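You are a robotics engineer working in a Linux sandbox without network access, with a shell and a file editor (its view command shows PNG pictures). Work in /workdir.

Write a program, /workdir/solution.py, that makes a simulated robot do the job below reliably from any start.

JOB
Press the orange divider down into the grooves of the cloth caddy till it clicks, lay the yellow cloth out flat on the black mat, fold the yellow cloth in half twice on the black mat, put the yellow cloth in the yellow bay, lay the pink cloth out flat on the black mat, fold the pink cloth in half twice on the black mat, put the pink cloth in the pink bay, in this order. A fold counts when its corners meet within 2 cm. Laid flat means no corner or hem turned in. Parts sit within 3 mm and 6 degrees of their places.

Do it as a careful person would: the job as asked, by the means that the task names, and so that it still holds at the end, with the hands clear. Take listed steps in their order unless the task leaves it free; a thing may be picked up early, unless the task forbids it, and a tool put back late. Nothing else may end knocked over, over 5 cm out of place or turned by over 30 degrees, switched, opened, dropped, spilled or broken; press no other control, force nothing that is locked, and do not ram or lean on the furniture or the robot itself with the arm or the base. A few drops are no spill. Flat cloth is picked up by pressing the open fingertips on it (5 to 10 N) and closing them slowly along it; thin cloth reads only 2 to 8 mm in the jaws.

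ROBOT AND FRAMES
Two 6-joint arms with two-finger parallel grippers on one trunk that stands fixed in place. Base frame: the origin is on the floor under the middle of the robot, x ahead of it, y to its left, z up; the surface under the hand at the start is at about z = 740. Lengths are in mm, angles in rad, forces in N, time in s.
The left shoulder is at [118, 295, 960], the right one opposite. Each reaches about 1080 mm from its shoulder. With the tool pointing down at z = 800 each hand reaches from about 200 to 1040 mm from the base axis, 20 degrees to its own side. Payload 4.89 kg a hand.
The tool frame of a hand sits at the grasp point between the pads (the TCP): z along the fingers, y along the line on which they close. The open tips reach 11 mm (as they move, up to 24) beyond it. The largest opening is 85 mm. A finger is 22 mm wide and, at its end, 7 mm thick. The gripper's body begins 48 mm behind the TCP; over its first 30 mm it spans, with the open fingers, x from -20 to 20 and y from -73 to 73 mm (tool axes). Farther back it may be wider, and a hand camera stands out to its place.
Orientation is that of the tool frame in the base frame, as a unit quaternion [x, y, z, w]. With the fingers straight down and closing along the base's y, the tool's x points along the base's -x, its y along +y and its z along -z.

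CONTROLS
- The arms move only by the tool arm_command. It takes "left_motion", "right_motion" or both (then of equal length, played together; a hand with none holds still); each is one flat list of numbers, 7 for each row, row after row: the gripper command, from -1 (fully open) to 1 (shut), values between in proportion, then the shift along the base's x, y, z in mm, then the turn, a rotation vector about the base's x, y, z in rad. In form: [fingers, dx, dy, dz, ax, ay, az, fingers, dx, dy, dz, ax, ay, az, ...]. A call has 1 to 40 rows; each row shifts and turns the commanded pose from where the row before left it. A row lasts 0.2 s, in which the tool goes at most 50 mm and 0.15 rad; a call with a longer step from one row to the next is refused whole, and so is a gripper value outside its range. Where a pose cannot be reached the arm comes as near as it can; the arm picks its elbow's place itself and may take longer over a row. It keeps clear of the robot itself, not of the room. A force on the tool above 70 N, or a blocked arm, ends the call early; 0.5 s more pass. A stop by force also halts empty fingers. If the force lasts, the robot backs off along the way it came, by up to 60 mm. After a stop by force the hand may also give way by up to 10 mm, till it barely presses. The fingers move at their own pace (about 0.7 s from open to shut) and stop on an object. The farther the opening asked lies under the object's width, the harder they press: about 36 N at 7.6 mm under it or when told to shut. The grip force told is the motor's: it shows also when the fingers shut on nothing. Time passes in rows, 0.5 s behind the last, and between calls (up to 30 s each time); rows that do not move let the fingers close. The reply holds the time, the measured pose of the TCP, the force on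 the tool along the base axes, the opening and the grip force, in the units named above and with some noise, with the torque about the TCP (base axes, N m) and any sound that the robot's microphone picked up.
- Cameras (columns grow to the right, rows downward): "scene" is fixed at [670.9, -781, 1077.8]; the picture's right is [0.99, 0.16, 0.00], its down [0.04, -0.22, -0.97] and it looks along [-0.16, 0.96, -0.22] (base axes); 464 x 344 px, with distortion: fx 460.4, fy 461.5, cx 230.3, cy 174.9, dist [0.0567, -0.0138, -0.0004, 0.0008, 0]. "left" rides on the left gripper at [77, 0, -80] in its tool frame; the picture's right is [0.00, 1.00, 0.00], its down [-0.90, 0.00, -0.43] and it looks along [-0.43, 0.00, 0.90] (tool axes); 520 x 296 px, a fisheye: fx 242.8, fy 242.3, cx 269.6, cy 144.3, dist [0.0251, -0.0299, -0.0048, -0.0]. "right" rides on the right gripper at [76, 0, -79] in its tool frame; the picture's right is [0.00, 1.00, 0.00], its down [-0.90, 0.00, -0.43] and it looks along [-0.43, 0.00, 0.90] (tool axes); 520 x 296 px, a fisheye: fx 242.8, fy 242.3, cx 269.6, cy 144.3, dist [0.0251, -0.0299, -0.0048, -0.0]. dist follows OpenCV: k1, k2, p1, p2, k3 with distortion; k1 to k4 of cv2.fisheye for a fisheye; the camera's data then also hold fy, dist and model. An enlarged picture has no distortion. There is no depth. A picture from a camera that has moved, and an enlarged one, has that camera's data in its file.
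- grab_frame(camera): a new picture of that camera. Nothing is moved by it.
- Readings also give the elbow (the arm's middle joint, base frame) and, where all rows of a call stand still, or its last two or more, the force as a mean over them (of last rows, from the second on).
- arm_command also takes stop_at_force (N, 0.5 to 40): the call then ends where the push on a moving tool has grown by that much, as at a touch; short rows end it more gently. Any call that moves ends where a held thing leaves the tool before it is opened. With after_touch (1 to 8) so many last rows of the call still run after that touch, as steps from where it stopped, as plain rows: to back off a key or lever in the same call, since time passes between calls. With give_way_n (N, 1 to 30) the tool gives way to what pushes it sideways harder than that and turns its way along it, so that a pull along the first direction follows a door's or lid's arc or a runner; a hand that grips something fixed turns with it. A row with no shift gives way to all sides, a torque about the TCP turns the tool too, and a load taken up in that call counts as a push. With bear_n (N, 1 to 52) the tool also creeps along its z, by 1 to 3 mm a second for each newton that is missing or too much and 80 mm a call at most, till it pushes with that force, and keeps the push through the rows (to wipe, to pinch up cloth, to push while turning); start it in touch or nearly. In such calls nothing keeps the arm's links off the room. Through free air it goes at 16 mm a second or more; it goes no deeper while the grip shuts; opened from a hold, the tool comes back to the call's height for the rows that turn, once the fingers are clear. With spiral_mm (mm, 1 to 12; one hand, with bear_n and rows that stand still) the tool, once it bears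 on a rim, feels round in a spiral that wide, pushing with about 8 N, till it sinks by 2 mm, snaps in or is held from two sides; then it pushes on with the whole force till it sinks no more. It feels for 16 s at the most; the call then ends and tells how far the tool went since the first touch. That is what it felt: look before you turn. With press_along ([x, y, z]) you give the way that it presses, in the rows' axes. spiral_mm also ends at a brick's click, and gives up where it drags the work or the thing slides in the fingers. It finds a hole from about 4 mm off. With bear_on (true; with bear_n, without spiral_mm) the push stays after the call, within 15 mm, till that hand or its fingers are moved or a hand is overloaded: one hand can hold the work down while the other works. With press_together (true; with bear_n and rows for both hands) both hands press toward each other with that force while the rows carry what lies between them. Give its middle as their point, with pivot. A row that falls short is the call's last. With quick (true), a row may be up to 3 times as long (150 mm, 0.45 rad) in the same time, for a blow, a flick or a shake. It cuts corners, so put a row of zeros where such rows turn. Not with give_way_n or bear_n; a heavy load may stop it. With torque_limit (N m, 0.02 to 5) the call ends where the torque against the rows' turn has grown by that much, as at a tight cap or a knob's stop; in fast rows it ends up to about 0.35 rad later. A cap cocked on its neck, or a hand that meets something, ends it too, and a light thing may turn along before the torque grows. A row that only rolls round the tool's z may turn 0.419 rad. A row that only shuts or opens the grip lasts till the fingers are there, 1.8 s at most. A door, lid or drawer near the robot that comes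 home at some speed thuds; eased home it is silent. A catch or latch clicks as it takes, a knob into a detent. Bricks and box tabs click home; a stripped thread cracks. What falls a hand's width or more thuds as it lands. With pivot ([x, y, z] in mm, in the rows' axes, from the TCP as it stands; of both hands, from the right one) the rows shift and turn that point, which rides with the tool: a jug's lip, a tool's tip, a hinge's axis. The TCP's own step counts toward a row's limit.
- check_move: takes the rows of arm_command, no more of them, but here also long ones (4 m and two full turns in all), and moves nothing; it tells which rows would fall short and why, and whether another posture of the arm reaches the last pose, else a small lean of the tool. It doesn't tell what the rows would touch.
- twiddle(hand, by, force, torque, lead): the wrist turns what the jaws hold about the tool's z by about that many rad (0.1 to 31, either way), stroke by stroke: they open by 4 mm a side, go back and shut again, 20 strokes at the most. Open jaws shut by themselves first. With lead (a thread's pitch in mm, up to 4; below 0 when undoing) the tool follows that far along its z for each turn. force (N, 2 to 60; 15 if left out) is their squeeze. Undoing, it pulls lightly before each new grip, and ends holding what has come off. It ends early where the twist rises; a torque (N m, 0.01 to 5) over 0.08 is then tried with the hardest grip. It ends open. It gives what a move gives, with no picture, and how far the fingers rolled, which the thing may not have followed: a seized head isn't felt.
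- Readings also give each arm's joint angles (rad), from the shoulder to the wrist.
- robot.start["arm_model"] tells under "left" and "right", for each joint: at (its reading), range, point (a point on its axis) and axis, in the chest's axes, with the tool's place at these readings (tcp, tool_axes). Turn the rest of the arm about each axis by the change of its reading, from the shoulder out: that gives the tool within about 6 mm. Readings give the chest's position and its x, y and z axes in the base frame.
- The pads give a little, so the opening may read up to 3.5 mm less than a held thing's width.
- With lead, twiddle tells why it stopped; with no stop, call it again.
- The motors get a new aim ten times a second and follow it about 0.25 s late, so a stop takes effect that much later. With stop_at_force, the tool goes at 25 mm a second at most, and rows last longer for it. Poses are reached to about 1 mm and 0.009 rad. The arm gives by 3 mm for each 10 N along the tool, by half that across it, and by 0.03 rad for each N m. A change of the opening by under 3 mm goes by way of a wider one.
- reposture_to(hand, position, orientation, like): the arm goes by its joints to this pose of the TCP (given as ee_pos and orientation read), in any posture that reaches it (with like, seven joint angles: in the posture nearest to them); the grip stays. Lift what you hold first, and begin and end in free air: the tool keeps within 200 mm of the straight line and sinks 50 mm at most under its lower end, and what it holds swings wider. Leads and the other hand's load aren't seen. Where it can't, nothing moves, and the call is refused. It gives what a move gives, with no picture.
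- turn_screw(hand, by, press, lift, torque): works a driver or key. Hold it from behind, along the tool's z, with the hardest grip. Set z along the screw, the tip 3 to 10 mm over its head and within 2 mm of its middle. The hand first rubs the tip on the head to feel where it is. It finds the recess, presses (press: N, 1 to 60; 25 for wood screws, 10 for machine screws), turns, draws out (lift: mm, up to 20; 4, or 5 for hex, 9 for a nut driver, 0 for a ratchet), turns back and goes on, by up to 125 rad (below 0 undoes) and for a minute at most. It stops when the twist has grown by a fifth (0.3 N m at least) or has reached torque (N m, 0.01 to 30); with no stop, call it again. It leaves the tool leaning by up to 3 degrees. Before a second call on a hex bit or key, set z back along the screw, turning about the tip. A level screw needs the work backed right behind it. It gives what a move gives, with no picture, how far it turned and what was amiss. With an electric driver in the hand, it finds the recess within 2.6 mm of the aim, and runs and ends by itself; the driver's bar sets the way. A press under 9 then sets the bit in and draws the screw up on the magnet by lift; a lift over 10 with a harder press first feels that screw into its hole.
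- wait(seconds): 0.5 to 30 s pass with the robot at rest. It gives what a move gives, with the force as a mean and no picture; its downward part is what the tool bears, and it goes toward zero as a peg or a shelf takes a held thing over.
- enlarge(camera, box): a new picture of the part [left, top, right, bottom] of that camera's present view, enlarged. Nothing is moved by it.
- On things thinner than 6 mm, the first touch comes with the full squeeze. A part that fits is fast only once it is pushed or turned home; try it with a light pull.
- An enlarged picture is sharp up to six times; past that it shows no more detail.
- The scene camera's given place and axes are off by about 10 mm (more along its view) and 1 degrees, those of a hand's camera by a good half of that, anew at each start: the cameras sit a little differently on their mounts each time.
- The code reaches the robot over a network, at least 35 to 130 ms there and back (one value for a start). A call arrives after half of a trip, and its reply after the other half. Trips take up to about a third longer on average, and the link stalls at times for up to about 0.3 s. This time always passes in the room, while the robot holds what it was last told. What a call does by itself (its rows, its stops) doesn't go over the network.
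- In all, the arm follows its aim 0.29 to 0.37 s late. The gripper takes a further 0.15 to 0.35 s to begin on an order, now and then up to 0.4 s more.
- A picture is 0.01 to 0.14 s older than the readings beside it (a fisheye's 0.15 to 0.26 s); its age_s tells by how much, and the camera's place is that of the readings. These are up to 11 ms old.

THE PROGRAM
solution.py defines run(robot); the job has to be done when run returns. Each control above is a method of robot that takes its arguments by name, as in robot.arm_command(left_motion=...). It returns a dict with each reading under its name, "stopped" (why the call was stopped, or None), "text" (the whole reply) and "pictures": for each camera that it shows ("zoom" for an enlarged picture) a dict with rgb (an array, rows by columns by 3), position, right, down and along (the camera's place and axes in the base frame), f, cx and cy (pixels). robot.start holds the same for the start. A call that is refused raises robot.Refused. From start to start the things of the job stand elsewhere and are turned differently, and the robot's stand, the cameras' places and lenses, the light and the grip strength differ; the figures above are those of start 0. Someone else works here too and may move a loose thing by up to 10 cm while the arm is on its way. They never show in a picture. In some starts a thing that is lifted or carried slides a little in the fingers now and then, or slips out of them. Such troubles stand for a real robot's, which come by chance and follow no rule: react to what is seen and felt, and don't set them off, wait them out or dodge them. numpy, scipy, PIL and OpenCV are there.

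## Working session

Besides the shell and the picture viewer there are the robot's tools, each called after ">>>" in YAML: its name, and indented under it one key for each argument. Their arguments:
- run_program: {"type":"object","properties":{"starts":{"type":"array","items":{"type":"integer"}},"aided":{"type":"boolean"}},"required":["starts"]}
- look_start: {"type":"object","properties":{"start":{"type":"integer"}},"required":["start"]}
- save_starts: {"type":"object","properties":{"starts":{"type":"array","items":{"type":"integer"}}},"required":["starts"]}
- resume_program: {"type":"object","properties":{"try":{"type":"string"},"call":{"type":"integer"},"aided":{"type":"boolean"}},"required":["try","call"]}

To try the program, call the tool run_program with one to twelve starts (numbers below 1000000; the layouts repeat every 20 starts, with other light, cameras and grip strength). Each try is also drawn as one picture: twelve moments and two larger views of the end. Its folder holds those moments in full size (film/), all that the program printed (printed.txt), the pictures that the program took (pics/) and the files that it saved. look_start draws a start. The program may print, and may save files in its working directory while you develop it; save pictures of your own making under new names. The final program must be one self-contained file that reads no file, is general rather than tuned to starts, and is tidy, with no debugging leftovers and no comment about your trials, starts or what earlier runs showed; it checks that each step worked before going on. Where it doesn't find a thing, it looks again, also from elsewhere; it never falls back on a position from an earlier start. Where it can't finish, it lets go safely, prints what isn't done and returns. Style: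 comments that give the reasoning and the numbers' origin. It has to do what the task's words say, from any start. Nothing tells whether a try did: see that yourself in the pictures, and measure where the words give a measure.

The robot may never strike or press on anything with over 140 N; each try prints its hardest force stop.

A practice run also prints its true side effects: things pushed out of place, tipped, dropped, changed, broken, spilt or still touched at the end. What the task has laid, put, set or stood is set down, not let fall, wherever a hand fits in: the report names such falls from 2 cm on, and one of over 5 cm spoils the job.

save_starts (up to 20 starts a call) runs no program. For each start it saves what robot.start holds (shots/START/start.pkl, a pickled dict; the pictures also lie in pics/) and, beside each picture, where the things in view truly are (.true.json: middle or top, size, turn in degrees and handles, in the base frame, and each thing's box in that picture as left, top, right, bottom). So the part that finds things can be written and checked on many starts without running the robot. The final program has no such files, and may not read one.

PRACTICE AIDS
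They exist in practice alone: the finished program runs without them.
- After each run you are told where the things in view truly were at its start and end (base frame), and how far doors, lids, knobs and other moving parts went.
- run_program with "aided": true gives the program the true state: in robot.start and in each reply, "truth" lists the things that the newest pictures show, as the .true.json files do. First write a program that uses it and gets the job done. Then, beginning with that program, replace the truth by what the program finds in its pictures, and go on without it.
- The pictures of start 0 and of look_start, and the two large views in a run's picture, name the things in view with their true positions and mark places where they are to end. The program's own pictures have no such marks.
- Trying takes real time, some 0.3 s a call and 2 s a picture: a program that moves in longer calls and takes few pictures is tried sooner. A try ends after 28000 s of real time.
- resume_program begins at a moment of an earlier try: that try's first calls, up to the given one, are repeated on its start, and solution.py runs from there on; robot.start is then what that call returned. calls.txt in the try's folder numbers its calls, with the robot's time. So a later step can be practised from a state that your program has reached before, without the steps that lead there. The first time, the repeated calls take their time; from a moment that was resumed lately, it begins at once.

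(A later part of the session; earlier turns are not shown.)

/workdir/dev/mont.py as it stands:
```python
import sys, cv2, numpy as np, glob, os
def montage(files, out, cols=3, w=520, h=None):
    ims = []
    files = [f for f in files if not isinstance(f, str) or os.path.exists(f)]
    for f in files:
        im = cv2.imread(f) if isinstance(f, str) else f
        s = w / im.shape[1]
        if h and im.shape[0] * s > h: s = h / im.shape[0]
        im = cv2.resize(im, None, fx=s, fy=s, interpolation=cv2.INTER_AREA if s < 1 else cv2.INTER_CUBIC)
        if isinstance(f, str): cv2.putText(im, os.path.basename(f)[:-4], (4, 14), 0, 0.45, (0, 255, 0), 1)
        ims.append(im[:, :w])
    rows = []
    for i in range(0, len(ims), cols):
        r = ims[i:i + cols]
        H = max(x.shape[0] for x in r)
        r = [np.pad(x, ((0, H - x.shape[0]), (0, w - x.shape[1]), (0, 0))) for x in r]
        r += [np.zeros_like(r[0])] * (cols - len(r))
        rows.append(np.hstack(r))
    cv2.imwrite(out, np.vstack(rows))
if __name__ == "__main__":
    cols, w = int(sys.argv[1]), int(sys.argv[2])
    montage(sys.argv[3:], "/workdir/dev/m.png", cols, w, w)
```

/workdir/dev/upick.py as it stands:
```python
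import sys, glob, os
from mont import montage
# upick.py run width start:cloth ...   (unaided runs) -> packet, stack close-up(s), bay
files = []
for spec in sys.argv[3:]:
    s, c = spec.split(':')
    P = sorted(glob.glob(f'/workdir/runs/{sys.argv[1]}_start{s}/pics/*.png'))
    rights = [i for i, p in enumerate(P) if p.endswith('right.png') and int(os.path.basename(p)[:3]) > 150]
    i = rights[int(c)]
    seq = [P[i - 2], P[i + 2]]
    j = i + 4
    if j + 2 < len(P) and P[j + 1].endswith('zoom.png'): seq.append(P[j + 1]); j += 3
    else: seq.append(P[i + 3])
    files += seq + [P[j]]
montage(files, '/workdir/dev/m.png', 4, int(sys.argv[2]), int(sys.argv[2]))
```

>>> run_program:
  starts: [552,553,554,555,556,557,558,559,560,561,562,563]

```text
start 552: the program ran to its end; ended at 656 s after 431 calls; force stops 0; side effects: none; picture: runs/050_start552/film.png
truly, at the start (base frame, mm): handled divider middle [706.0, -152.0, 788.0], turned 15.0 degrees; yellow cloth middle [630.0, 671.0, 755.0], its own corners [[554.0, 775.0, 747.0], [554.0, 568.0, 744.0], [705.0, 582.0, 741.0], [712.0, 776.0, 741.0]], 36% lying open; black mat top [730.0, 330.0, 740.0], turned 90.0 degrees; yellow bay top [828.0, 0.0, 744.0], turned 90.0 degrees; pink cloth middle [831.0, 671.0, 754.0], its own corners [[723.0, 769.0, 743.0], [744.0, 578.0, 741.0], [887.0, 573.0, 741.0], [900.0, 764.0, 741.0]], 37% lying open; pink bay top [632.0, 0.0, 744.0], turned 90.0 degrees; cloth caddy middle [730.0, 0.0, 760.0], turned -90.0 degrees; divider stand middle [706.0, -152.0, 751.0], turned 15.0 degrees; silicone spacer middle [380.0, -305.0, 749.0], turned -90.0 degrees
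truly, at the end (base frame, mm): handled divider middle [730.0, 0.0, 789.0], turned 90.0 degrees; yellow cloth middle [821.0, -6.0, 748.0], its own corners [[741.0, -79.0, 745.0], [743.0, -71.0, 752.0], [745.0, -65.0, 753.0], [750.0, -72.0, 754.0]], 27% lying open; black mat top [730.0, 330.0, 740.0], turned 90.0 degrees; yellow bay top [828.0, 0.0, 744.0], turned 90.0 degrees; pink cloth middle [635.0, -7.0, 748.0], its own corners [[711.0, -78.0, 750.0], [706.0, -77.0, 750.0], [704.0, -78.0, 751.0], [709.0, -76.0, 752.0]], 27% lying open; pink bay top [632.0, 0.0, 744.0], turned 90.0 degrees; silicone spacer middle [380.0, -305.0, 749.0], turned -90.0 degrees; silicone spacer middle [392.0, -355.0, 749.0], turned -90.0 degrees; carriage plate middle [540.0, -370.0, 762.0], turned -90.0 degrees; carriage rest middle [540.0, -370.0, 747.0], turned -90.0 degrees; silicone spacer middle [380.0, -405.0, 749.0], turned -90.0 degrees; silicone spacer middle [392.0, -455.0, 749.0], turned -90.0 degrees; divider stand middle [706.0, -152.0, 751.0], turned 15.0 degrees; belt clamp middle [380.0, -530.0, 749.0], turned -96.0 degrees; cloth caddy middle [730.0, 0.0, 760.0], turned -90.0 degrees
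The job is done.

start 553: the program ran to its end; ended at 636 s after 429 calls; force stops 0; side effects: none; picture: runs/050_start553/film.png
truly, at the start (base frame, mm): handled divider middle [592.0, -173.0, 788.0], turned 20.0 degrees; yellow cloth middle [630.0, 671.0, 755.0], its own corners [[554.0, 775.0, 747.0], [554.0, 568.0, 744.0], [705.0, 582.0, 741.0], [712.0, 776.0, 741.0]], 36% lying open; black mat top [730.0, 330.0, 740.0], turned 90.0 degrees; yellow bay top [828.0, 0.0, 744.0], turned 90.0 degrees; pink cloth middle [831.0, 671.0, 754.0], its own corners [[723.0, 769.0, 743.0], [744.0, 578.0, 741.0], [887.0, 573.0, 741.0], [900.0, 764.0, 741.0]], 37% lying open; pink bay top [632.0, 0.0, 744.0], turned 90.0 degrees; cloth caddy middle [730.0, 0.0, 760.0], turned -90.0 degrees; divider stand middle [592.0, -173.0, 751.0], turned 20.0 degrees
truly, at the end (base frame, mm): handled divider middle [732.0, -1.0, 789.0], turned 91.0 degrees; yellow cloth middle [831.0, -2.0, 748.0], its own corners [[760.0, -76.0, 745.0], [754.0, -67.0, 747.0], [753.0, -63.0, 747.0], [754.0, -67.0, 750.0]], 26% lying open; black mat top [730.0, 330.0, 740.0], turned 90.0 degrees; yellow bay top [830.0, 0.0, 744.0], turned 90.0 degrees; pink cloth middle [636.0, -16.0, 752.0], its own corners [[713.0, -83.0, 745.0], [711.0, -86.0, 746.0], [713.0, -80.0, 749.0], [715.0, -76.0, 748.0]], 26% lying open; pink bay top [634.0, -1.0, 744.0], turned 90.0 degrees; silicone spacer middle [380.0, -305.0, 749.0], turned -90.0 degrees; silicone spacer middle [392.0, -355.0, 749.0], turned -90.0 degrees; divider stand middle [592.0, -173.0, 751.0], turned 20.0 degrees; carriage plate middle [540.0, -370.0, 762.0], turned -90.0 degrees; carriage rest middle [540.0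, -370.0, 747.0], turned -90.0 degrees; silicone spacer middle [380.0, -405.0, 749.0], turned -90.0 degrees; silicone spacer middle [392.0, -455.0, 749.0], turned -90.0 degrees; belt clamp middle [380.0, -530.0, 749.0], turned -96.0 degrees; cloth caddy middle [732.0, -1.0, 760.0], turned -90.0 degrees
The job is done.

start 554: the program ran to its end; ended at 828 s after 537 calls; force stops 0; side effects: none; picture: runs/050_start554/film.png
truly, at the start (base frame, mm): handled divider middle [554.0, -165.0, 788.0], turned -15.0 degrees; yellow cloth middle [630.0, 671.0, 755.0], its own corners [[554.0, 775.0, 747.0], [554.0, 568.0, 744.0], [705.0, 582.0, 741.0], [712.0, 776.0, 741.0]], 36% lying open; black mat top [730.0, 330.0, 740.0], turned 90.0 degrees; yellow bay top [828.0, 0.0, 744.0], turned 90.0 degrees; pink cloth middle [831.0, 671.0, 754.0], its own corners [[723.0, 769.0, 743.0], [744.0, 578.0, 741.0], [887.0, 573.0, 741.0], [900.0, 764.0, 741.0]], 37% lying open; pink bay top [632.0, 0.0, 744.0], turned 90.0 degrees; divider stand middle [554.0, -165.0, 751.0], turned -15.0 degrees; cloth caddy middle [730.0, 0.0, 760.0], turned -90.0 degrees
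truly, at the end (base frame, mm): handled divider middle [731.0, -1.0, 789.0], turned 90.0 degrees; yellow cloth middle [826.0, -5.0, 749.0], its own corners [[747.0, -75.0, 745.0], [747.0, -69.0, 750.0], [750.0, -67.0, 752.0], [756.0, -77.0, 749.0]], 26% lying open; black mat top [730.0, 330.0, 740.0], turned 90.0 degrees; yellow bay top [829.0, -1.0, 744.0], turned 90.0 degrees; pink cloth middle [632.0, -4.0, 748.0], its own corners [[708.0, -74.0, 748.0], [703.0, -77.0, 747.0], [703.0, -75.0, 752.0], [706.0, -73.0, 753.0]], 27% lying open; pink bay top [633.0, -1.0, 744.0], turned 90.0 degrees; silicone spacer middle [380.0, -305.0, 749.0], turned -90.0 degrees; divider stand middle [554.0, -165.0, 751.0], turned -15.0 degrees; silicone spacer middle [392.0, -355.0, 749.0], turned -90.0 degrees; carriage plate middle [540.0, -370.0, 762.0], turned -90.0 degrees; carriage rest middle [540.0, -370.0, 747.0], turned -90.0 degrees; silicone spacer middle [380.0, -405.0, 749.0], turned -90.0 degrees; silicone spacer middle [392.0, -455.0, 749.0], turned -90.0 degrees; belt clamp middle [380.0, -530.0, 749.0], turned -96.0 degrees; cloth caddy middle [731.0, -1.0, 760.0], turned -90.0 degrees
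The job is done.

start 555: the program ran to its end; ended at 722 s after 460 calls; force stops 0; side effects: none; picture: runs/050_start555/film.png
truly, at the start (base frame, mm): handled divider middle [690.0, -170.0, 788.0], turned 8.0 degrees; yellow cloth middle [630.0, 671.0, 755.0], its own corners [[554.0, 775.0, 747.0], [554.0, 568.0, 744.0], [705.0, 582.0, 741.0], [712.0, 776.0, 741.0]], 36% lying open; black mat top [730.0, 330.0, 740.0], turned 90.0 degrees; yellow bay top [828.0, 0.0, 744.0], turned 90.0 degrees; pink cloth middle [831.0, 671.0, 754.0], its own corners [[723.0, 769.0, 743.0], [744.0, 578.0, 741.0], [887.0, 573.0, 741.0], [900.0, 764.0, 741.0]], 37% lying open; pink bay top [632.0, 0.0, 744.0], turned 90.0 degrees; cloth caddy middle [730.0, 0.0, 760.0], turned -90.0 degrees; divider stand middle [690.0, -170.0, 751.0], turned 8.0 degrees
truly, at the end (base frame, mm): handled divider middle [731.0, 0.0, 789.0], turned 90.0 degrees; yellow cloth middle [825.0, -7.0, 748.0], its own corners [[759.0, -84.0, 745.0], [750.0, -74.0, 745.0], [749.0, -72.0, 747.0], [753.0, -80.0, 750.0]], 27% lying open; black mat top [730.0, 330.0, 740.0], turned 90.0 degrees; yellow bay top [829.0, 0.0, 744.0], turned 90.0 degrees; pink cloth middle [638.0, -7.0, 748.0], its own corners [[713.0, -79.0, 746.0], [711.0, -77.0, 748.0], [704.0, -78.0, 749.0], [707.0, -77.0, 750.0]], 27% lying open; pink bay top [633.0, 0.0, 744.0], turned 90.0 degrees; silicone spacer middle [380.0, -305.0, 749.0], turned -90.0 degrees; silicone spacer middle [392.0, -355.0, 749.0], turned -90.0 degrees; carriage plate middle [540.0, -370.0, 762.0], turned -90.0 degrees; silicone spacer middle [380.0, -405.0, 749.0], turned -90.0 degrees; silicone spacer middle [392.0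, -455.0, 749.0], turned -90.0 degrees; divider stand middle [690.0, -169.0, 751.0], turned 8.0 degrees; belt clamp middle [380.0, -530.0, 749.0], turned -96.0 degrees; cloth caddy middle [731.0, 0.0, 760.0], turned -90.0 degrees
The job is done.

start 556: the program ran to its end; ended at 1333 s after 985 calls; force stops 0; side effects: none; picture: runs/050_start556/film.png
truly, at the start (base frame, mm): handled divider middle [670.0, -160.0, 788.0], turned -8.0 degrees; yellow cloth middle [630.0, 671.0, 755.0], its own corners [[554.0, 775.0, 747.0], [554.0, 568.0, 744.0], [705.0, 582.0, 741.0], [712.0, 776.0, 741.0]], 36% lying open; black mat top [730.0, 330.0, 740.0], turned 90.0 degrees; yellow bay top [828.0, 0.0, 744.0], turned 90.0 degrees; pink cloth middle [831.0, 671.0, 754.0], its own corners [[723.0, 769.0, 743.0], [744.0, 578.0, 741.0], [887.0, 573.0, 741.0], [900.0, 764.0, 741.0]], 37% lying open; pink bay top [632.0, 0.0, 744.0], turned 90.0 degrees; cloth caddy middle [730.0, 0.0, 760.0], turned -90.0 degrees; divider stand middle [670.0, -160.0, 751.0], turned -8.0 degrees
truly, at the end (base frame, mm): handled divider middle [731.0, 0.0, 789.0], turned 90.0 degrees; yellow cloth middle [819.0, -12.0, 749.0], its own corners [[750.0, -84.0, 745.0], [743.0, -70.0, 745.0], [744.0, -73.0, 747.0], [750.0, -83.0, 748.0]], 27% lying open; black mat top [730.0, 330.0, 740.0], turned 90.0 degrees; yellow bay top [829.0, 1.0, 744.0], turned 90.0 degrees; pink cloth middle [791.0, 338.0, 745.0], its own corners [[697.0, 342.0, 743.0], [706.0, 371.0, 741.0], [729.0, 444.0, 742.0], [684.0, 374.0, 741.0]], 34% lying open; pink bay top [633.0, 0.0, 744.0], turned 90.0 degrees; silicone spacer middle [380.0, -305.0, 749.0], turned -90.0 degrees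; silicone spacer middle [392.0, -355.0, 749.0], turned -90.0 degrees; carriage plate middle [540.0, -370.0, 762.0], turned -90.0 degrees; carriage rest middle [540.0, -370.0, 747.0], turned -90.0 degrees; silicone spacer middle [380.0, -405.0, 749.0], turned -90.0 degrees; divider stand middle [670.0, -160.0, 751.0], turned -8.0 degrees; silicone spacer middle [392.0, -455.0, 749.0], turned -90.0 degrees; belt clamp middle [380.0, -530.0, 749.0], turned -96.0 degrees; cloth caddy middle [731.0, 0.0, 760.0], turned -90.0 degrees
Stopped because the pink cloth will not lie flat. Not done: folding the pink cloth and putting it away.

start 557: the program ran to its end; ended at 670 s after 434 calls; force stops 0; side effects: none; picture: runs/050_start557/film.png
truly, at the start (base frame, mm): handled divider middle [704.0, -155.0, 788.0], turned 13.0 degrees; yellow cloth middle [630.0, 671.0, 755.0], its own corners [[554.0, 775.0, 747.0], [553.0, 568.0, 744.0], [705.0, 582.0, 741.0], [712.0, 776.0, 741.0]], 36% lying open; black mat top [730.0, 330.0, 740.0], turned 90.0 degrees; yellow bay top [828.0, 0.0, 744.0], turned 90.0 degrees; pink cloth middle [831.0, 671.0, 754.0], its own corners [[723.0, 769.0, 743.0], [744.0, 579.0, 741.0], [886.0, 574.0, 741.0], [900.0, 764.0, 741.0]], 37% lying open; pink bay top [632.0, 0.0, 744.0], turned 90.0 degrees; cloth caddy middle [730.0, 0.0, 760.0], turned -90.0 degrees
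truly, at the end (base frame, mm): handled divider middle [730.0, 0.0, 789.0], turned 90.0 degrees; yellow cloth middle [821.0, -2.0, 748.0], its own corners [[750.0, -77.0, 745.0], [747.0, -74.0, 747.0], [747.0, -68.0, 749.0], [754.0, -79.0, 753.0]], 27% lying open; black mat top [730.0, 330.0, 740.0], turned 90.0 degrees; yellow bay top [828.0, 0.0, 744.0], turned 90.0 degrees; pink cloth middle [631.0, -3.0, 749.0], its own corners [[706.0, -73.0, 749.0], [701.0, -79.0, 747.0], [702.0, -74.0, 751.0], [704.0, -74.0, 753.0]], 26% lying open; pink bay top [632.0, 0.0, 744.0], turned 90.0 degrees; silicone spacer middle [380.0, -305.0, 749.0], turned -90.0 degrees; silicone spacer middle [392.0, -355.0, 749.0], turned -90.0 degrees; carriage plate middle [540.0, -370.0, 762.0], turned -90.0 degrees; carriage rest middle [540.0, -370.0, 747.0], turned -90.0 degrees; silicone spacer middle [380.0, -405.0, 749.0], turned -90.0 degrees; silicone spacer middle [392.0, -455.0, 749.0], turned -90.0 degrees; divider stand middle [704.0, -155.0, 751.0], turned 13.0 degrees; belt clamp middle [380.0, -530.0, 749.0], turned -96.0 degrees; cloth caddy middle [730.0, 0.0, 760.0], turned -90.0 degrees
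The job is done.

start 558: the program ran to its end; ended at 665 s after 428 calls; force stops 0; side effects: none; picture: runs/050_start558/film.png
truly, at the start (base frame, mm): handled divider middle [755.0, -167.0, 788.0], turned 2.0 degrees; yellow cloth middle [630.0, 671.0, 755.0], its own corners [[554.0, 775.0, 747.0], [554.0, 568.0, 744.0], [705.0, 582.0, 741.0], [712.0, 776.0, 741.0]], 36% lying open; black mat top [730.0, 330.0, 740.0], turned 90.0 degrees; yellow bay top [828.0, 0.0, 744.0], turned 90.0 degrees; pink cloth middle [831.0, 671.0, 754.0], its own corners [[723.0, 769.0, 743.0], [744.0, 578.0, 741.0], [887.0, 573.0, 741.0], [900.0, 764.0, 741.0]], 37% lying open; pink bay top [632.0, 0.0, 744.0], turned 90.0 degrees; cloth caddy middle [730.0, 0.0, 760.0], turned -90.0 degrees; divider stand middle [755.0, -167.0, 751.0], turned 2.0 degrees; silicone spacer middle [380.0, -305.0, 749.0], turned -90.0 degrees
truly, at the end (base frame, mm): handled divider middle [732.0, 1.0, 789.0], turned 90.0 degrees; yellow cloth middle [824.0, -3.0, 749.0], its own corners [[752.0, -73.0, 746.0], [750.0, -72.0, 747.0], [751.0, -69.0, 751.0], [754.0, -76.0, 753.0]], 26% lying open; black mat top [730.0, 330.0, 740.0], turned 90.0 degrees; yellow bay top [830.0, 1.0, 744.0], turned 90.0 degrees; pink cloth middle [636.0, -12.0, 748.0], its own corners [[713.0, -83.0, 747.0], [710.0, -86.0, 747.0], [704.0, -85.0, 754.0], [709.0, -77.0, 753.0]], 27% lying open; pink bay top [634.0, 0.0, 744.0], turned 90.0 degrees; silicone spacer middle [380.0, -305.0, 749.0], turned -90.0 degrees; silicone spacer middle [392.0, -355.0, 749.0], turned -90.0 degrees; carriage plate middle [540.0, -370.0, 762.0], turned -90.0 degrees; carriage rest middle [540.0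, -370.0, 747.0], turned -90.0 degrees; silicone spacer middle [380.0, -405.0, 749.0], turned -90.0 degrees; silicone spacer middle [392.0, -455.0, 749.0], turned -90.0 degrees; divider stand middle [755.0, -166.0, 751.0], turned 3.0 degrees; belt clamp middle [380.0, -530.0, 749.0], turned -96.0 degrees; cloth caddy middle [732.0, 1.0, 760.0], turned -90.0 degrees
The job is done.

start 559: the program ran to its end; ended at 831 s after 526 calls; force stops 0; side effects: none; picture: runs/050_start559/film.png
truly, at the start (base frame, mm): handled divider middle [669.0, -146.0, 788.0], turned -7.0 degrees; yellow cloth middle [630.0, 671.0, 755.0], its own corners [[554.0, 775.0, 747.0], [554.0, 568.0, 744.0], [705.0, 582.0, 741.0], [712.0, 776.0, 741.0]], 36% lying open; black mat top [730.0, 330.0, 740.0], turned 90.0 degrees; yellow bay top [828.0, 0.0, 744.0], turned 90.0 degrees; pink cloth middle [831.0, 671.0, 754.0], its own corners [[723.0, 769.0, 743.0], [744.0, 578.0, 741.0], [887.0, 573.0, 741.0], [900.0, 764.0, 741.0]], 37% lying open; pink bay top [632.0, 0.0, 744.0], turned 90.0 degrees; cloth caddy middle [730.0, 0.0, 760.0], turned -90.0 degrees; divider stand middle [669.0, -146.0, 751.0], turned -7.0 degrees
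truly, at the end (base frame, mm): handled divider middle [731.0, 0.0, 789.0], turned 90.0 degrees; yellow cloth middle [823.0, -4.0, 749.0], its own corners [[751.0, -76.0, 745.0], [748.0, -72.0, 748.0], [749.0, -71.0, 751.0], [754.0, -79.0, 753.0]], 26% lying open; black mat top [730.0, 330.0, 740.0], turned 90.0 degrees; yellow bay top [829.0, 0.0, 744.0], turned 90.0 degrees; pink cloth middle [634.0, -6.0, 748.0], its own corners [[708.0, -79.0, 745.0], [703.0, -82.0, 745.0], [701.0, -75.0, 750.0], [707.0, -75.0, 751.0]], 27% lying open; pink bay top [633.0, 0.0, 744.0], turned 90.0 degrees; silicone spacer middle [380.0, -305.0, 749.0], turned -90.0 degrees; silicone spacer middle [392.0, -355.0, 749.0], turned -90.0 degrees; carriage plate middle [540.0, -370.0, 762.0], turned -90.0 degrees; carriage rest middle [540.0, -370.0, 747.0], turned -90.0 degrees; silicone spacer middle [380.0, -405.0, 749.0], turned -90.0 degrees; divider stand middle [670.0, -145.0, 751.0], turned -7.0 degrees; silicone spacer middle [392.0, -455.0, 749.0], turned -90.0 degrees; belt clamp middle [380.0, -530.0, 749.0], turned -96.0 degrees; cloth caddy middle [731.0, 0.0, 760.0], turned -90.0 degrees
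The job is done.

start 560: the program ran to its end; ended at 583 s after 382 calls; force stops 0; side effects: none; picture: runs/050_start560/film.png
truly, at the start (base frame, mm): handled divider middle [620.0, -181.0, 788.0], turned 3.0 degrees; yellow cloth middle [630.0, 671.0, 755.0], its own corners [[554.0, 775.0, 747.0], [554.0, 568.0, 744.0], [705.0, 582.0, 741.0], [712.0, 776.0, 741.0]], 36% lying open; black mat top [730.0, 330.0, 740.0], turned 90.0 degrees; yellow bay top [828.0, 0.0, 744.0], turned 90.0 degrees; pink cloth middle [831.0, 671.0, 754.0], its own corners [[723.0, 769.0, 743.0], [744.0, 578.0, 741.0], [887.0, 573.0, 741.0], [900.0, 764.0, 741.0]], 37% lying open; pink bay top [632.0, 0.0, 744.0], turned 90.0 degrees; cloth caddy middle [730.0, 0.0, 760.0], turned -90.0 degrees; divider stand middle [620.0, -181.0, 751.0], turned 3.0 degrees; carriage plate middle [540.0, -370.0, 762.0], turned -90.0 degrees
truly, at the end (base frame, mm): handled divider middle [730.0, 0.0, 789.0], turned 90.0 degrees; yellow cloth middle [824.0, -2.0, 749.0], its own corners [[756.0, -78.0, 745.0], [750.0, -69.0, 749.0], [749.0, -67.0, 749.0], [750.0, -74.0, 753.0]], 28% lying open; black mat top [730.0, 330.0, 740.0], turned 90.0 degrees; yellow bay top [828.0, 0.0, 744.0], turned 90.0 degrees; pink cloth middle [640.0, -9.0, 749.0], its own corners [[700.0, -89.0, 745.0], [705.0, -87.0, 747.0], [700.0, -87.0, 749.0], [704.0, -83.0, 753.0]], 27% lying open; pink bay top [632.0, 0.0, 744.0], turned 90.0 degrees; silicone spacer middle [380.0, -305.0, 749.0], turned -90.0 degrees; silicone spacer middle [392.0, -355.0, 749.0], turned -90.0 degrees; divider stand middle [620.0, -181.0, 751.0], turned 3.0 degrees; carriage plate middle [540.0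, -370.0, 762.0], turned -90.0 degrees; silicone spacer middle [380.0, -405.0, 749.0], turned -90.0 degrees; silicone spacer middle [392.0, -455.0, 749.0], turned -90.0 degrees; belt clamp middle [380.0, -530.0, 749.0], turned -96.0 degrees; cloth caddy middle [730.0, 0.0, 760.0], turned -90.0 degrees
The job is done.

start 561: the program ran to its end; ended at 622 s after 401 calls; force stops 0; side effects: none; picture: runs/050_start561/film.png
truly, at the start (base frame, mm): handled divider middle [673.0, -190.0, 788.0], turned 20.0 degrees; yellow cloth middle [630.0, 671.0, 755.0], its own corners [[554.0, 775.0, 747.0], [554.0, 568.0, 744.0], [705.0, 582.0, 741.0], [712.0, 776.0, 741.0]], 36% lying open; black mat top [730.0, 330.0, 740.0], turned 90.0 degrees; yellow bay top [828.0, 0.0, 744.0], turned 90.0 degrees; pink cloth middle [831.0, 671.0, 754.0], its own corners [[723.0, 769.0, 743.0], [744.0, 578.0, 741.0], [887.0, 573.0, 741.0], [900.0, 764.0, 741.0]], 37% lying open; pink bay top [632.0, 0.0, 744.0], turned 90.0 degrees; cloth caddy middle [730.0, 0.0, 760.0], turned -90.0 degrees; divider stand middle [673.0, -190.0, 751.0], turned 20.0 degrees
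truly, at the end (base frame, mm): handled divider middle [731.0, -1.0, 789.0], turned 90.0 degrees; yellow cloth middle [821.0, -4.0, 749.0], its own corners [[745.0, -75.0, 745.0], [744.0, -68.0, 749.0], [745.0, -65.0, 750.0], [748.0, -74.0, 754.0]], 26% lying open; black mat top [730.0, 330.0, 740.0], turned 90.0 degrees; yellow bay top [829.0, -1.0, 744.0], turned 90.0 degrees; pink cloth middle [632.0, -13.0, 752.0], its own corners [[716.0, -76.0, 746.0], [705.0, -81.0, 745.0], [705.0, -81.0, 751.0], [710.0, -77.0, 751.0]], 26% lying open; pink bay top [633.0, -1.0, 744.0], turned 90.0 degrees; silicone spacer middle [380.0, -305.0, 749.0], turned -90.0 degrees; silicone spacer middle [392.0, -355.0, 749.0], turned -90.0 degrees; carriage plate middle [540.0, -370.0, 762.0], turned -90.0 degrees; carriage rest middle [540.0, -370.0, 747.0], turned -90.0 degrees; silicone spacer middle [380.0, -405.0, 749.0], turned -90.0 degrees; divider stand middle [673.0, -190.0, 751.0], turned 20.0 degrees; silicone spacer middle [392.0, -455.0, 749.0], turned -90.0 degrees; belt clamp middle [380.0, -530.0, 749.0], turned -96.0 degrees; cloth caddy middle [731.0, -1.0, 760.0], turned -90.0 degrees
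The job is done.

start 562: the program ran to its end; ended at 658 s after 429 calls; force stops 0; side effects: none; picture: runs/050_start562/film.png
truly, at the start (base frame, mm): handled divider middle [620.0, -191.0, 788.0], turned 12.0 degrees; yellow cloth middle [630.0, 671.0, 755.0], its own corners [[554.0, 775.0, 747.0], [554.0, 568.0, 744.0], [705.0, 582.0, 741.0], [712.0, 776.0, 741.0]], 36% lying open; black mat top [730.0, 330.0, 740.0], turned 90.0 degrees; yellow bay top [828.0, 0.0, 744.0], turned 90.0 degrees; pink cloth middle [831.0, 671.0, 754.0], its own corners [[723.0, 769.0, 743.0], [744.0, 578.0, 741.0], [887.0, 573.0, 741.0], [900.0, 764.0, 741.0]], 37% lying open; pink bay top [632.0, 0.0, 744.0], turned 90.0 degrees; cloth caddy middle [730.0, 0.0, 760.0], turned -90.0 degrees; divider stand middle [620.0, -191.0, 751.0], turned 12.0 degrees
truly, at the end (base frame, mm): handled divider middle [730.0, 0.0, 789.0], turned 90.0 degrees; yellow cloth middle [820.0, -2.0, 749.0], its own corners [[744.0, -79.0, 746.0], [746.0, -72.0, 750.0], [747.0, -64.0, 752.0], [750.0, -72.0, 754.0]], 27% lying open; black mat top [730.0, 330.0, 740.0], turned 90.0 degrees; yellow bay top [828.0, 0.0, 744.0], turned 90.0 degrees; pink cloth middle [635.0, 1.0, 749.0], its own corners [[700.0, -72.0, 747.0], [702.0, -75.0, 749.0], [697.0, -76.0, 749.0], [705.0, -75.0, 751.0]], 27% lying open; pink bay top [632.0, 0.0, 744.0], turned 90.0 degrees; silicone spacer middle [380.0, -305.0, 749.0], turned -90.0 degrees; silicone spacer middle [392.0, -355.0, 749.0], turned -90.0 degrees; divider stand middle [620.0, -190.0, 751.0], turned 12.0 degrees; carriage plate middle [540.0, -370.0, 762.0], turned -90.0 degrees; carriage rest middle [540.0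, -370.0, 747.0], turned -90.0 degrees; silicone spacer middle [380.0, -405.0, 749.0], turned -90.0 degrees; silicone spacer middle [392.0, -455.0, 749.0], turned -90.0 degrees; belt clamp middle [380.0, -530.0, 749.0], turned -96.0 degrees; cloth caddy middle [730.0, 0.0, 760.0], turned -90.0 degrees
The job is done.

start 563: the program ran to its end; ended at 810 s after 527 calls; force stops 0; side effects: none; picture: runs/050_start563/film.png
truly, at the start (base frame, mm): handled divider middle [780.0, -194.0, 788.0], turned 11.0 degrees; yellow cloth middle [630.0, 671.0, 755.0], its own corners [[554.0, 775.0, 747.0], [554.0, 568.0, 744.0], [705.0, 582.0, 741.0], [712.0, 776.0, 741.0]], 36% lying open; black mat top [730.0, 330.0, 740.0], turned 90.0 degrees; yellow bay top [828.0, 0.0, 744.0], turned 90.0 degrees; pink cloth middle [831.0, 671.0, 754.0], its own corners [[723.0, 769.0, 743.0], [744.0, 578.0, 741.0], [887.0, 573.0, 741.0], [900.0, 764.0, 741.0]], 37% lying open; pink bay top [632.0, 0.0, 744.0], turned 90.0 degrees; cloth caddy middle [730.0, 0.0, 760.0], turned -90.0 degrees
truly, at the end (base frame, mm): handled divider middle [731.0, 3.0, 789.0], turned 90.0 degrees; yellow cloth middle [825.0, -1.0, 748.0], its own corners [[752.0, -75.0, 745.0], [748.0, -70.0, 747.0], [749.0, -60.0, 749.0], [752.0, -68.0, 753.0]], 26% lying open; black mat top [730.0, 330.0, 740.0], turned 90.0 degrees; yellow bay top [829.0, 2.0, 744.0], turned 90.0 degrees; pink cloth middle [643.0, 3.0, 751.0], its own corners [[710.0, -73.0, 745.0], [711.0, -74.0, 747.0], [706.0, -71.0, 749.0], [710.0, -72.0, 751.0]], 25% lying open; pink bay top [633.0, 3.0, 744.0], turned 90.0 degrees; silicone spacer middle [380.0, -305.0, 749.0], turned -90.0 degrees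; silicone spacer middle [392.0, -355.0, 749.0], turned -90.0 degrees; carriage plate middle [540.0, -370.0, 762.0], turned -90.0 degrees; carriage rest middle [540.0, -370.0, 747.0], turned -90.0 degrees; silicone spacer middle [380.0, -405.0, 749.0], turned -90.0 degrees; silicone spacer middle [392.0, -455.0, 749.0], turned -90.0 degrees; belt clamp middle [380.0, -530.0, 749.0], turned -96.0 degrees; divider stand middle [780.0, -194.0, 751.0], turned 11.0 degrees; cloth caddy middle [731.0, 3.0, 760.0], turned -90.0 degrees
The job is done.
```

```bash
cd /workdir/dev; cp ../solution.py good_050.py; ls ../runs/050_start553; cat > fin.py <<'E'
import numpy as np,sys,re,ast
D={552:([[741,-79,745],[743,-71,752],[745,-65,753],[750,-72,754]],[[711,-78,750],[706,-77,750],[704,-78,751],[709,-76,752]]),
553:([[760,-76,745],[754,-67,747],[753,-63,747],[754,-67,750]],[[713,-83,745],[711,-86,746],[713,-80,749],[715,-76,748]]),
554:([[747,-75,745],[747,-69,750],[750,-67,752],[756,-77,749]],[[708,-74,748],[703,-77,747],[703,-75,752],[706,-73,753]]),
555:([[759,-84,745],[750,-74,745],[749,-72,747],[753,-80,750]],[[713,-79,746],[711,-77,748],[704,-78,749],[707,-77,750]]),
556:([[750,-84,745],[743,-70,745],[744,-73,747],[750,-83,748]],),
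557:([[750,-77,745],[747,-74,747],[747,-68,749],[754,-79,753]],[[706,-73,749],[701,-79,747],[702,-74,751],[704,-74,753]]),
558:([[752,-73,746],[750,-72,747],[751,-69,751],[754,-76,753]],[[713,-83,747],[710,-86,747],[704,-85,754],[709,-77,753]]),
559:([[751,-76,745],[748,-72,748],[749,-71,751],[754,-79,753]],[[708,-79,745],[703,-82,745],[701,-75,750],[707,-75,751]]),
560:([[756,-78,745],[750,-69,749],[749,-67,749],[750,-74,753]],[[700,-89,745],[705,-87,747],[700,-87,749],[704,-83,753]]),
561:([[745,-75,745],[744,-68,749],[745,-65,750],[748,-74,754]],[[716,-76,746],[705,-81,745],[705,-81,751],[710,-77,751]]),
562:([[744,-79,746],[746,-72,750],[747,-64,752],[750,-72,754]],[[700,-72,747],[702,-75,749],[697,-76,749],[705,-75,751]]),
563:([[752,-75,745],[748,-70,747],[749,-60,749],[752,-68,753]],[[710,-73,745],[711,-74,747],[706,-71,749],[710,-72,751]])}
for k,v in D.items(): print(k,[round(float(np.linalg.norm(np.array(P)-np.array(P)[:,None],axis=2).max()),1) for P in v])
E
python3 fin.py; ls ../runs/050_start556/pics | sed -n 45,110p | grep png | tr '\n' ' '; ls ../runs/050_start556/pics/*.png | wc -l;  python3 upick.py 050 300 553:1 561:1 563:1 552:0
```

```text
calls.txt
film
film.png
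pics
printed.txt
solution.py
552 [16.6, 7.1]
553 [14.9, 11.0]
554 [12.1, 7.8]
555 [15.7, 9.5]
556 [15.7]
557 [13.6, 8.4]
558 [8.2, 11.6]
559 [10.5, 10.0]
560 [13.6, 10.8]
561 [11.2, 13.1]
562 [16.4, 8.3]
563 [15.8, 6.2]
1016_zoom.png 1019_left.png 1030_zoom.png 1033_left.png 1043_zoom.png 111_left.png 114_zoom.png 118_left.png 129_zoom.png 133_left.png 145_zoom.png 149_left.png 159_zoom.png 169_left.png 198_zoom.png 201_zoom.png 210_left.png 237_zoom.png 240_zoom.png 241_right.png 244_zoom.png 249_zoom.png 257_left.png 287_zoom.png 291_left.png 294_zoom.png 297_left.png 307_zoom.png 310_left.png 322_zoom.png 325_left.png 336_zoom.png 339_left.png 148
```

View /workdir/dev/m.png

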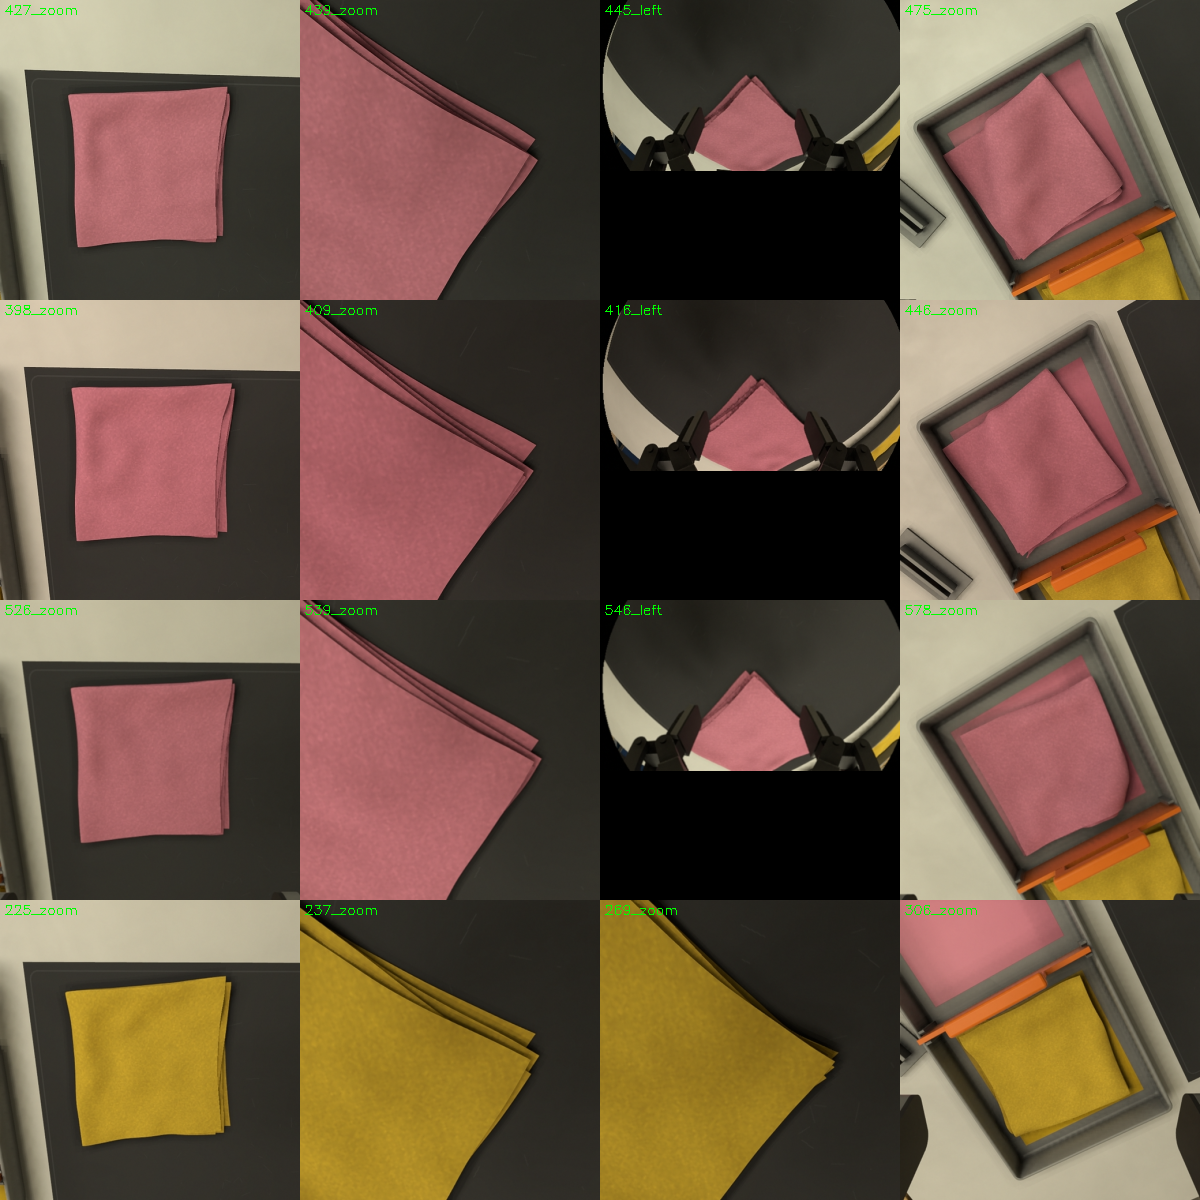

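```bash
cd /workdir/runs/050_start556/pics; ls *.png | sort -n | sed -n 38,90p | tr '\n' ' '; F=$(ls *zoom.png | sort -n | awk -F_ '$1>=370 && $1<=640' | head -20); python3 ../../../dev/mont.py 5 260 $F
```

```text
257_left.png 287_zoom.png 291_left.png 294_zoom.png 297_left.png 307_zoom.png 310_left.png 322_zoom.png 325_left.png 336_zoom.png 339_left.png 351_zoom.png 361_left.png 388_zoom.png 391_zoom.png 400_left.png 422_zoom.png 425_zoom.png 426_right.png 429_zoom.png 434_zoom.png 441_left.png 466_zoom.png 471_zoom.png 474_left.png 486_zoom.png 489_left.png 500_zoom.png 503_left.png 514_zoom.png 517_left.png 527_zoom.png 530_left.png 534_zoom.png 537_left.png 547_zoom.png 550_left.png 561_zoom.png 565_zoom.png 568_left.png 577_zoom.png 580_left.png 583_zoom.png 586_left.png 598_zoom.png 601_left.png 612_zoom.png 615_left.png 625_zoom.png 629_left.png 638_zoom.png 641_left.png 652_zoom.png 
```

View /workdir/dev/m.png

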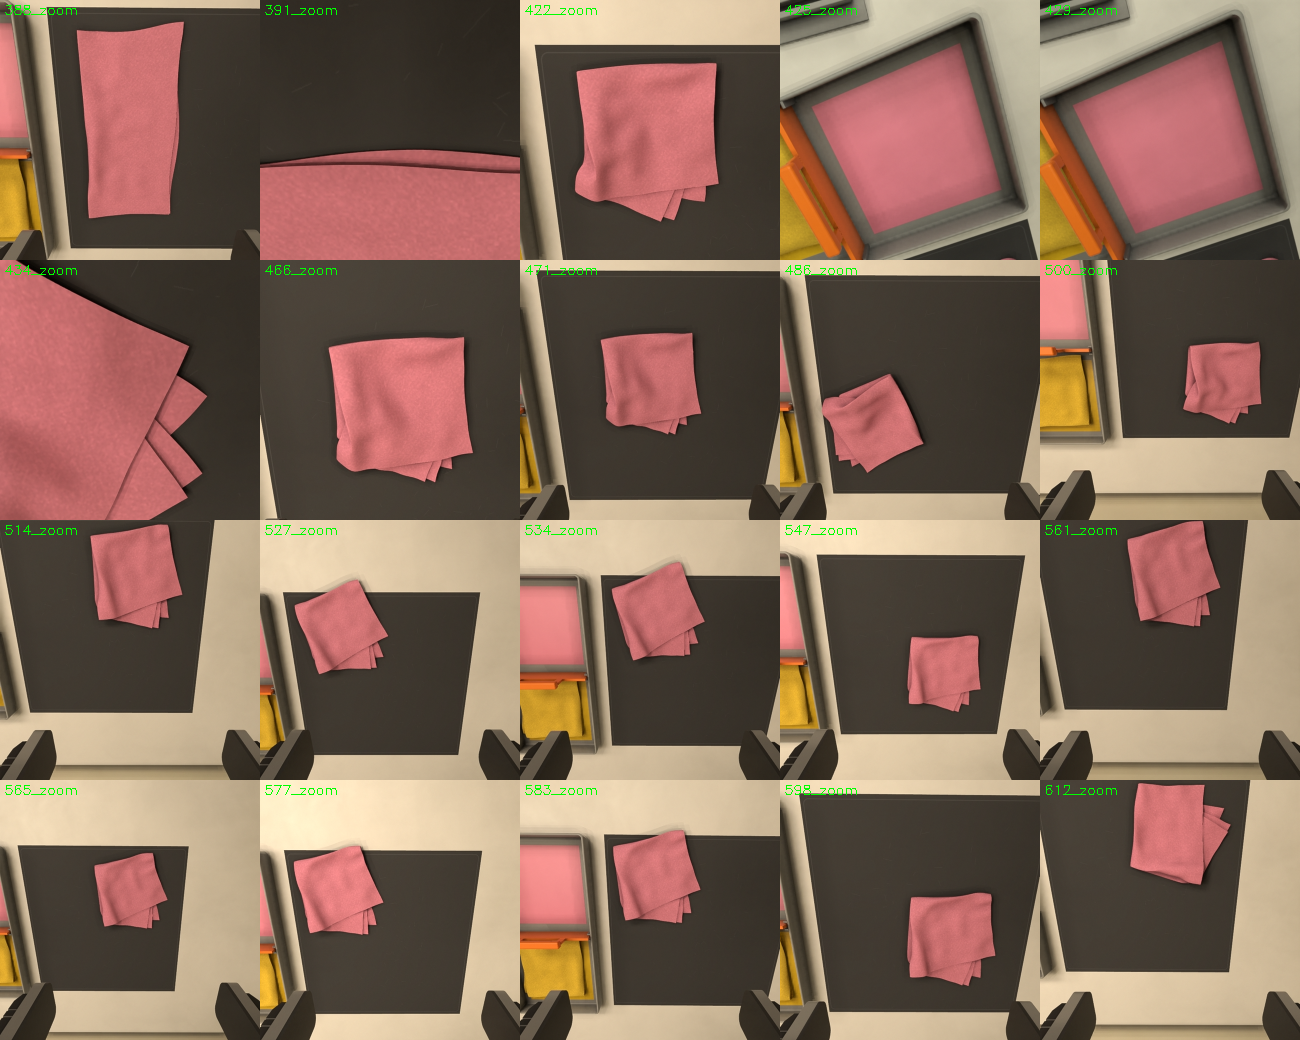

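```bash
cd /workdir/runs/050_start556; head -3 calls.txt; awk 'NR>=345 && NR<=385' calls.txt | cut -c1-160; ls film; cat pics/400_left.json | head -c 600; python3 ../../dev/mont.py 2 640 pics/400_left.png pics/422_zoom.png
```

```text
1 0.1 s grab_frame
2 0.1 s grab_frame
3 2.6 s arm_command
345 491.3 s enlarge
346 494.4 s arm_command
347 495.6 s wait
348 495.6 s enlarge
349 497.1 s arm_command
350 500.4 s arm_command
351 501.5 s wait
352 502.6 s arm_command
353 503.7 s wait
354 504.6 s arm_command
355 505.7 s wait
356 505.8 s grab_frame
357 506.8 s arm_command
358 508.0 s wait
359 510.0 s arm_command
360 511.1 s wait
361 516.8 s arm_command
362 517.9 s wait
363 518.8 s arm_command
364 519.9 s wait
365 521.8 s arm_command
366 522.9 s wait
367 525.7 s arm_command
368 530.5 s arm_command
369 531.8 s arm_command
370 533.0 s arm_command
371 534.3 s arm_command
372 535.4 s wait
373 538.9 s arm_command
374 540.0 s wait
375 543.3 s arm_command
376 544.4 s wait
377 544.5 s enlarge
378 546.7 s arm_command
379 547.9 s wait
380 547.9 s enlarge
381 548.0 s grab_frame
382 548.9 s arm_command
383 550.0 s wait
384 550.1 s enlarge
385 552.8 s arm_command
00_0s.png
01_51s.png
02_88s.png
03_143s.png
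04_205s.png
05_325s.png
06_450s.png
07_655s.png
08_767s.png
09_943s.png
10_1103s.png
11_1333s.png
{"position": [699.1, 432.0, 829.0], "right": [0.9997, 0.0238, -0.0001], "down": [0.0141, -0.5925, 0.8055], "along": [0.0192, -0.8053, -0.5926], "f": 242.8, "cx": 269.6, "cy": 144.3, "fy": 242.3, "dist": [0.0251, -0.0299, -0.0048, -0.0], "model": "fisheye", "age_s": 0.188}
```

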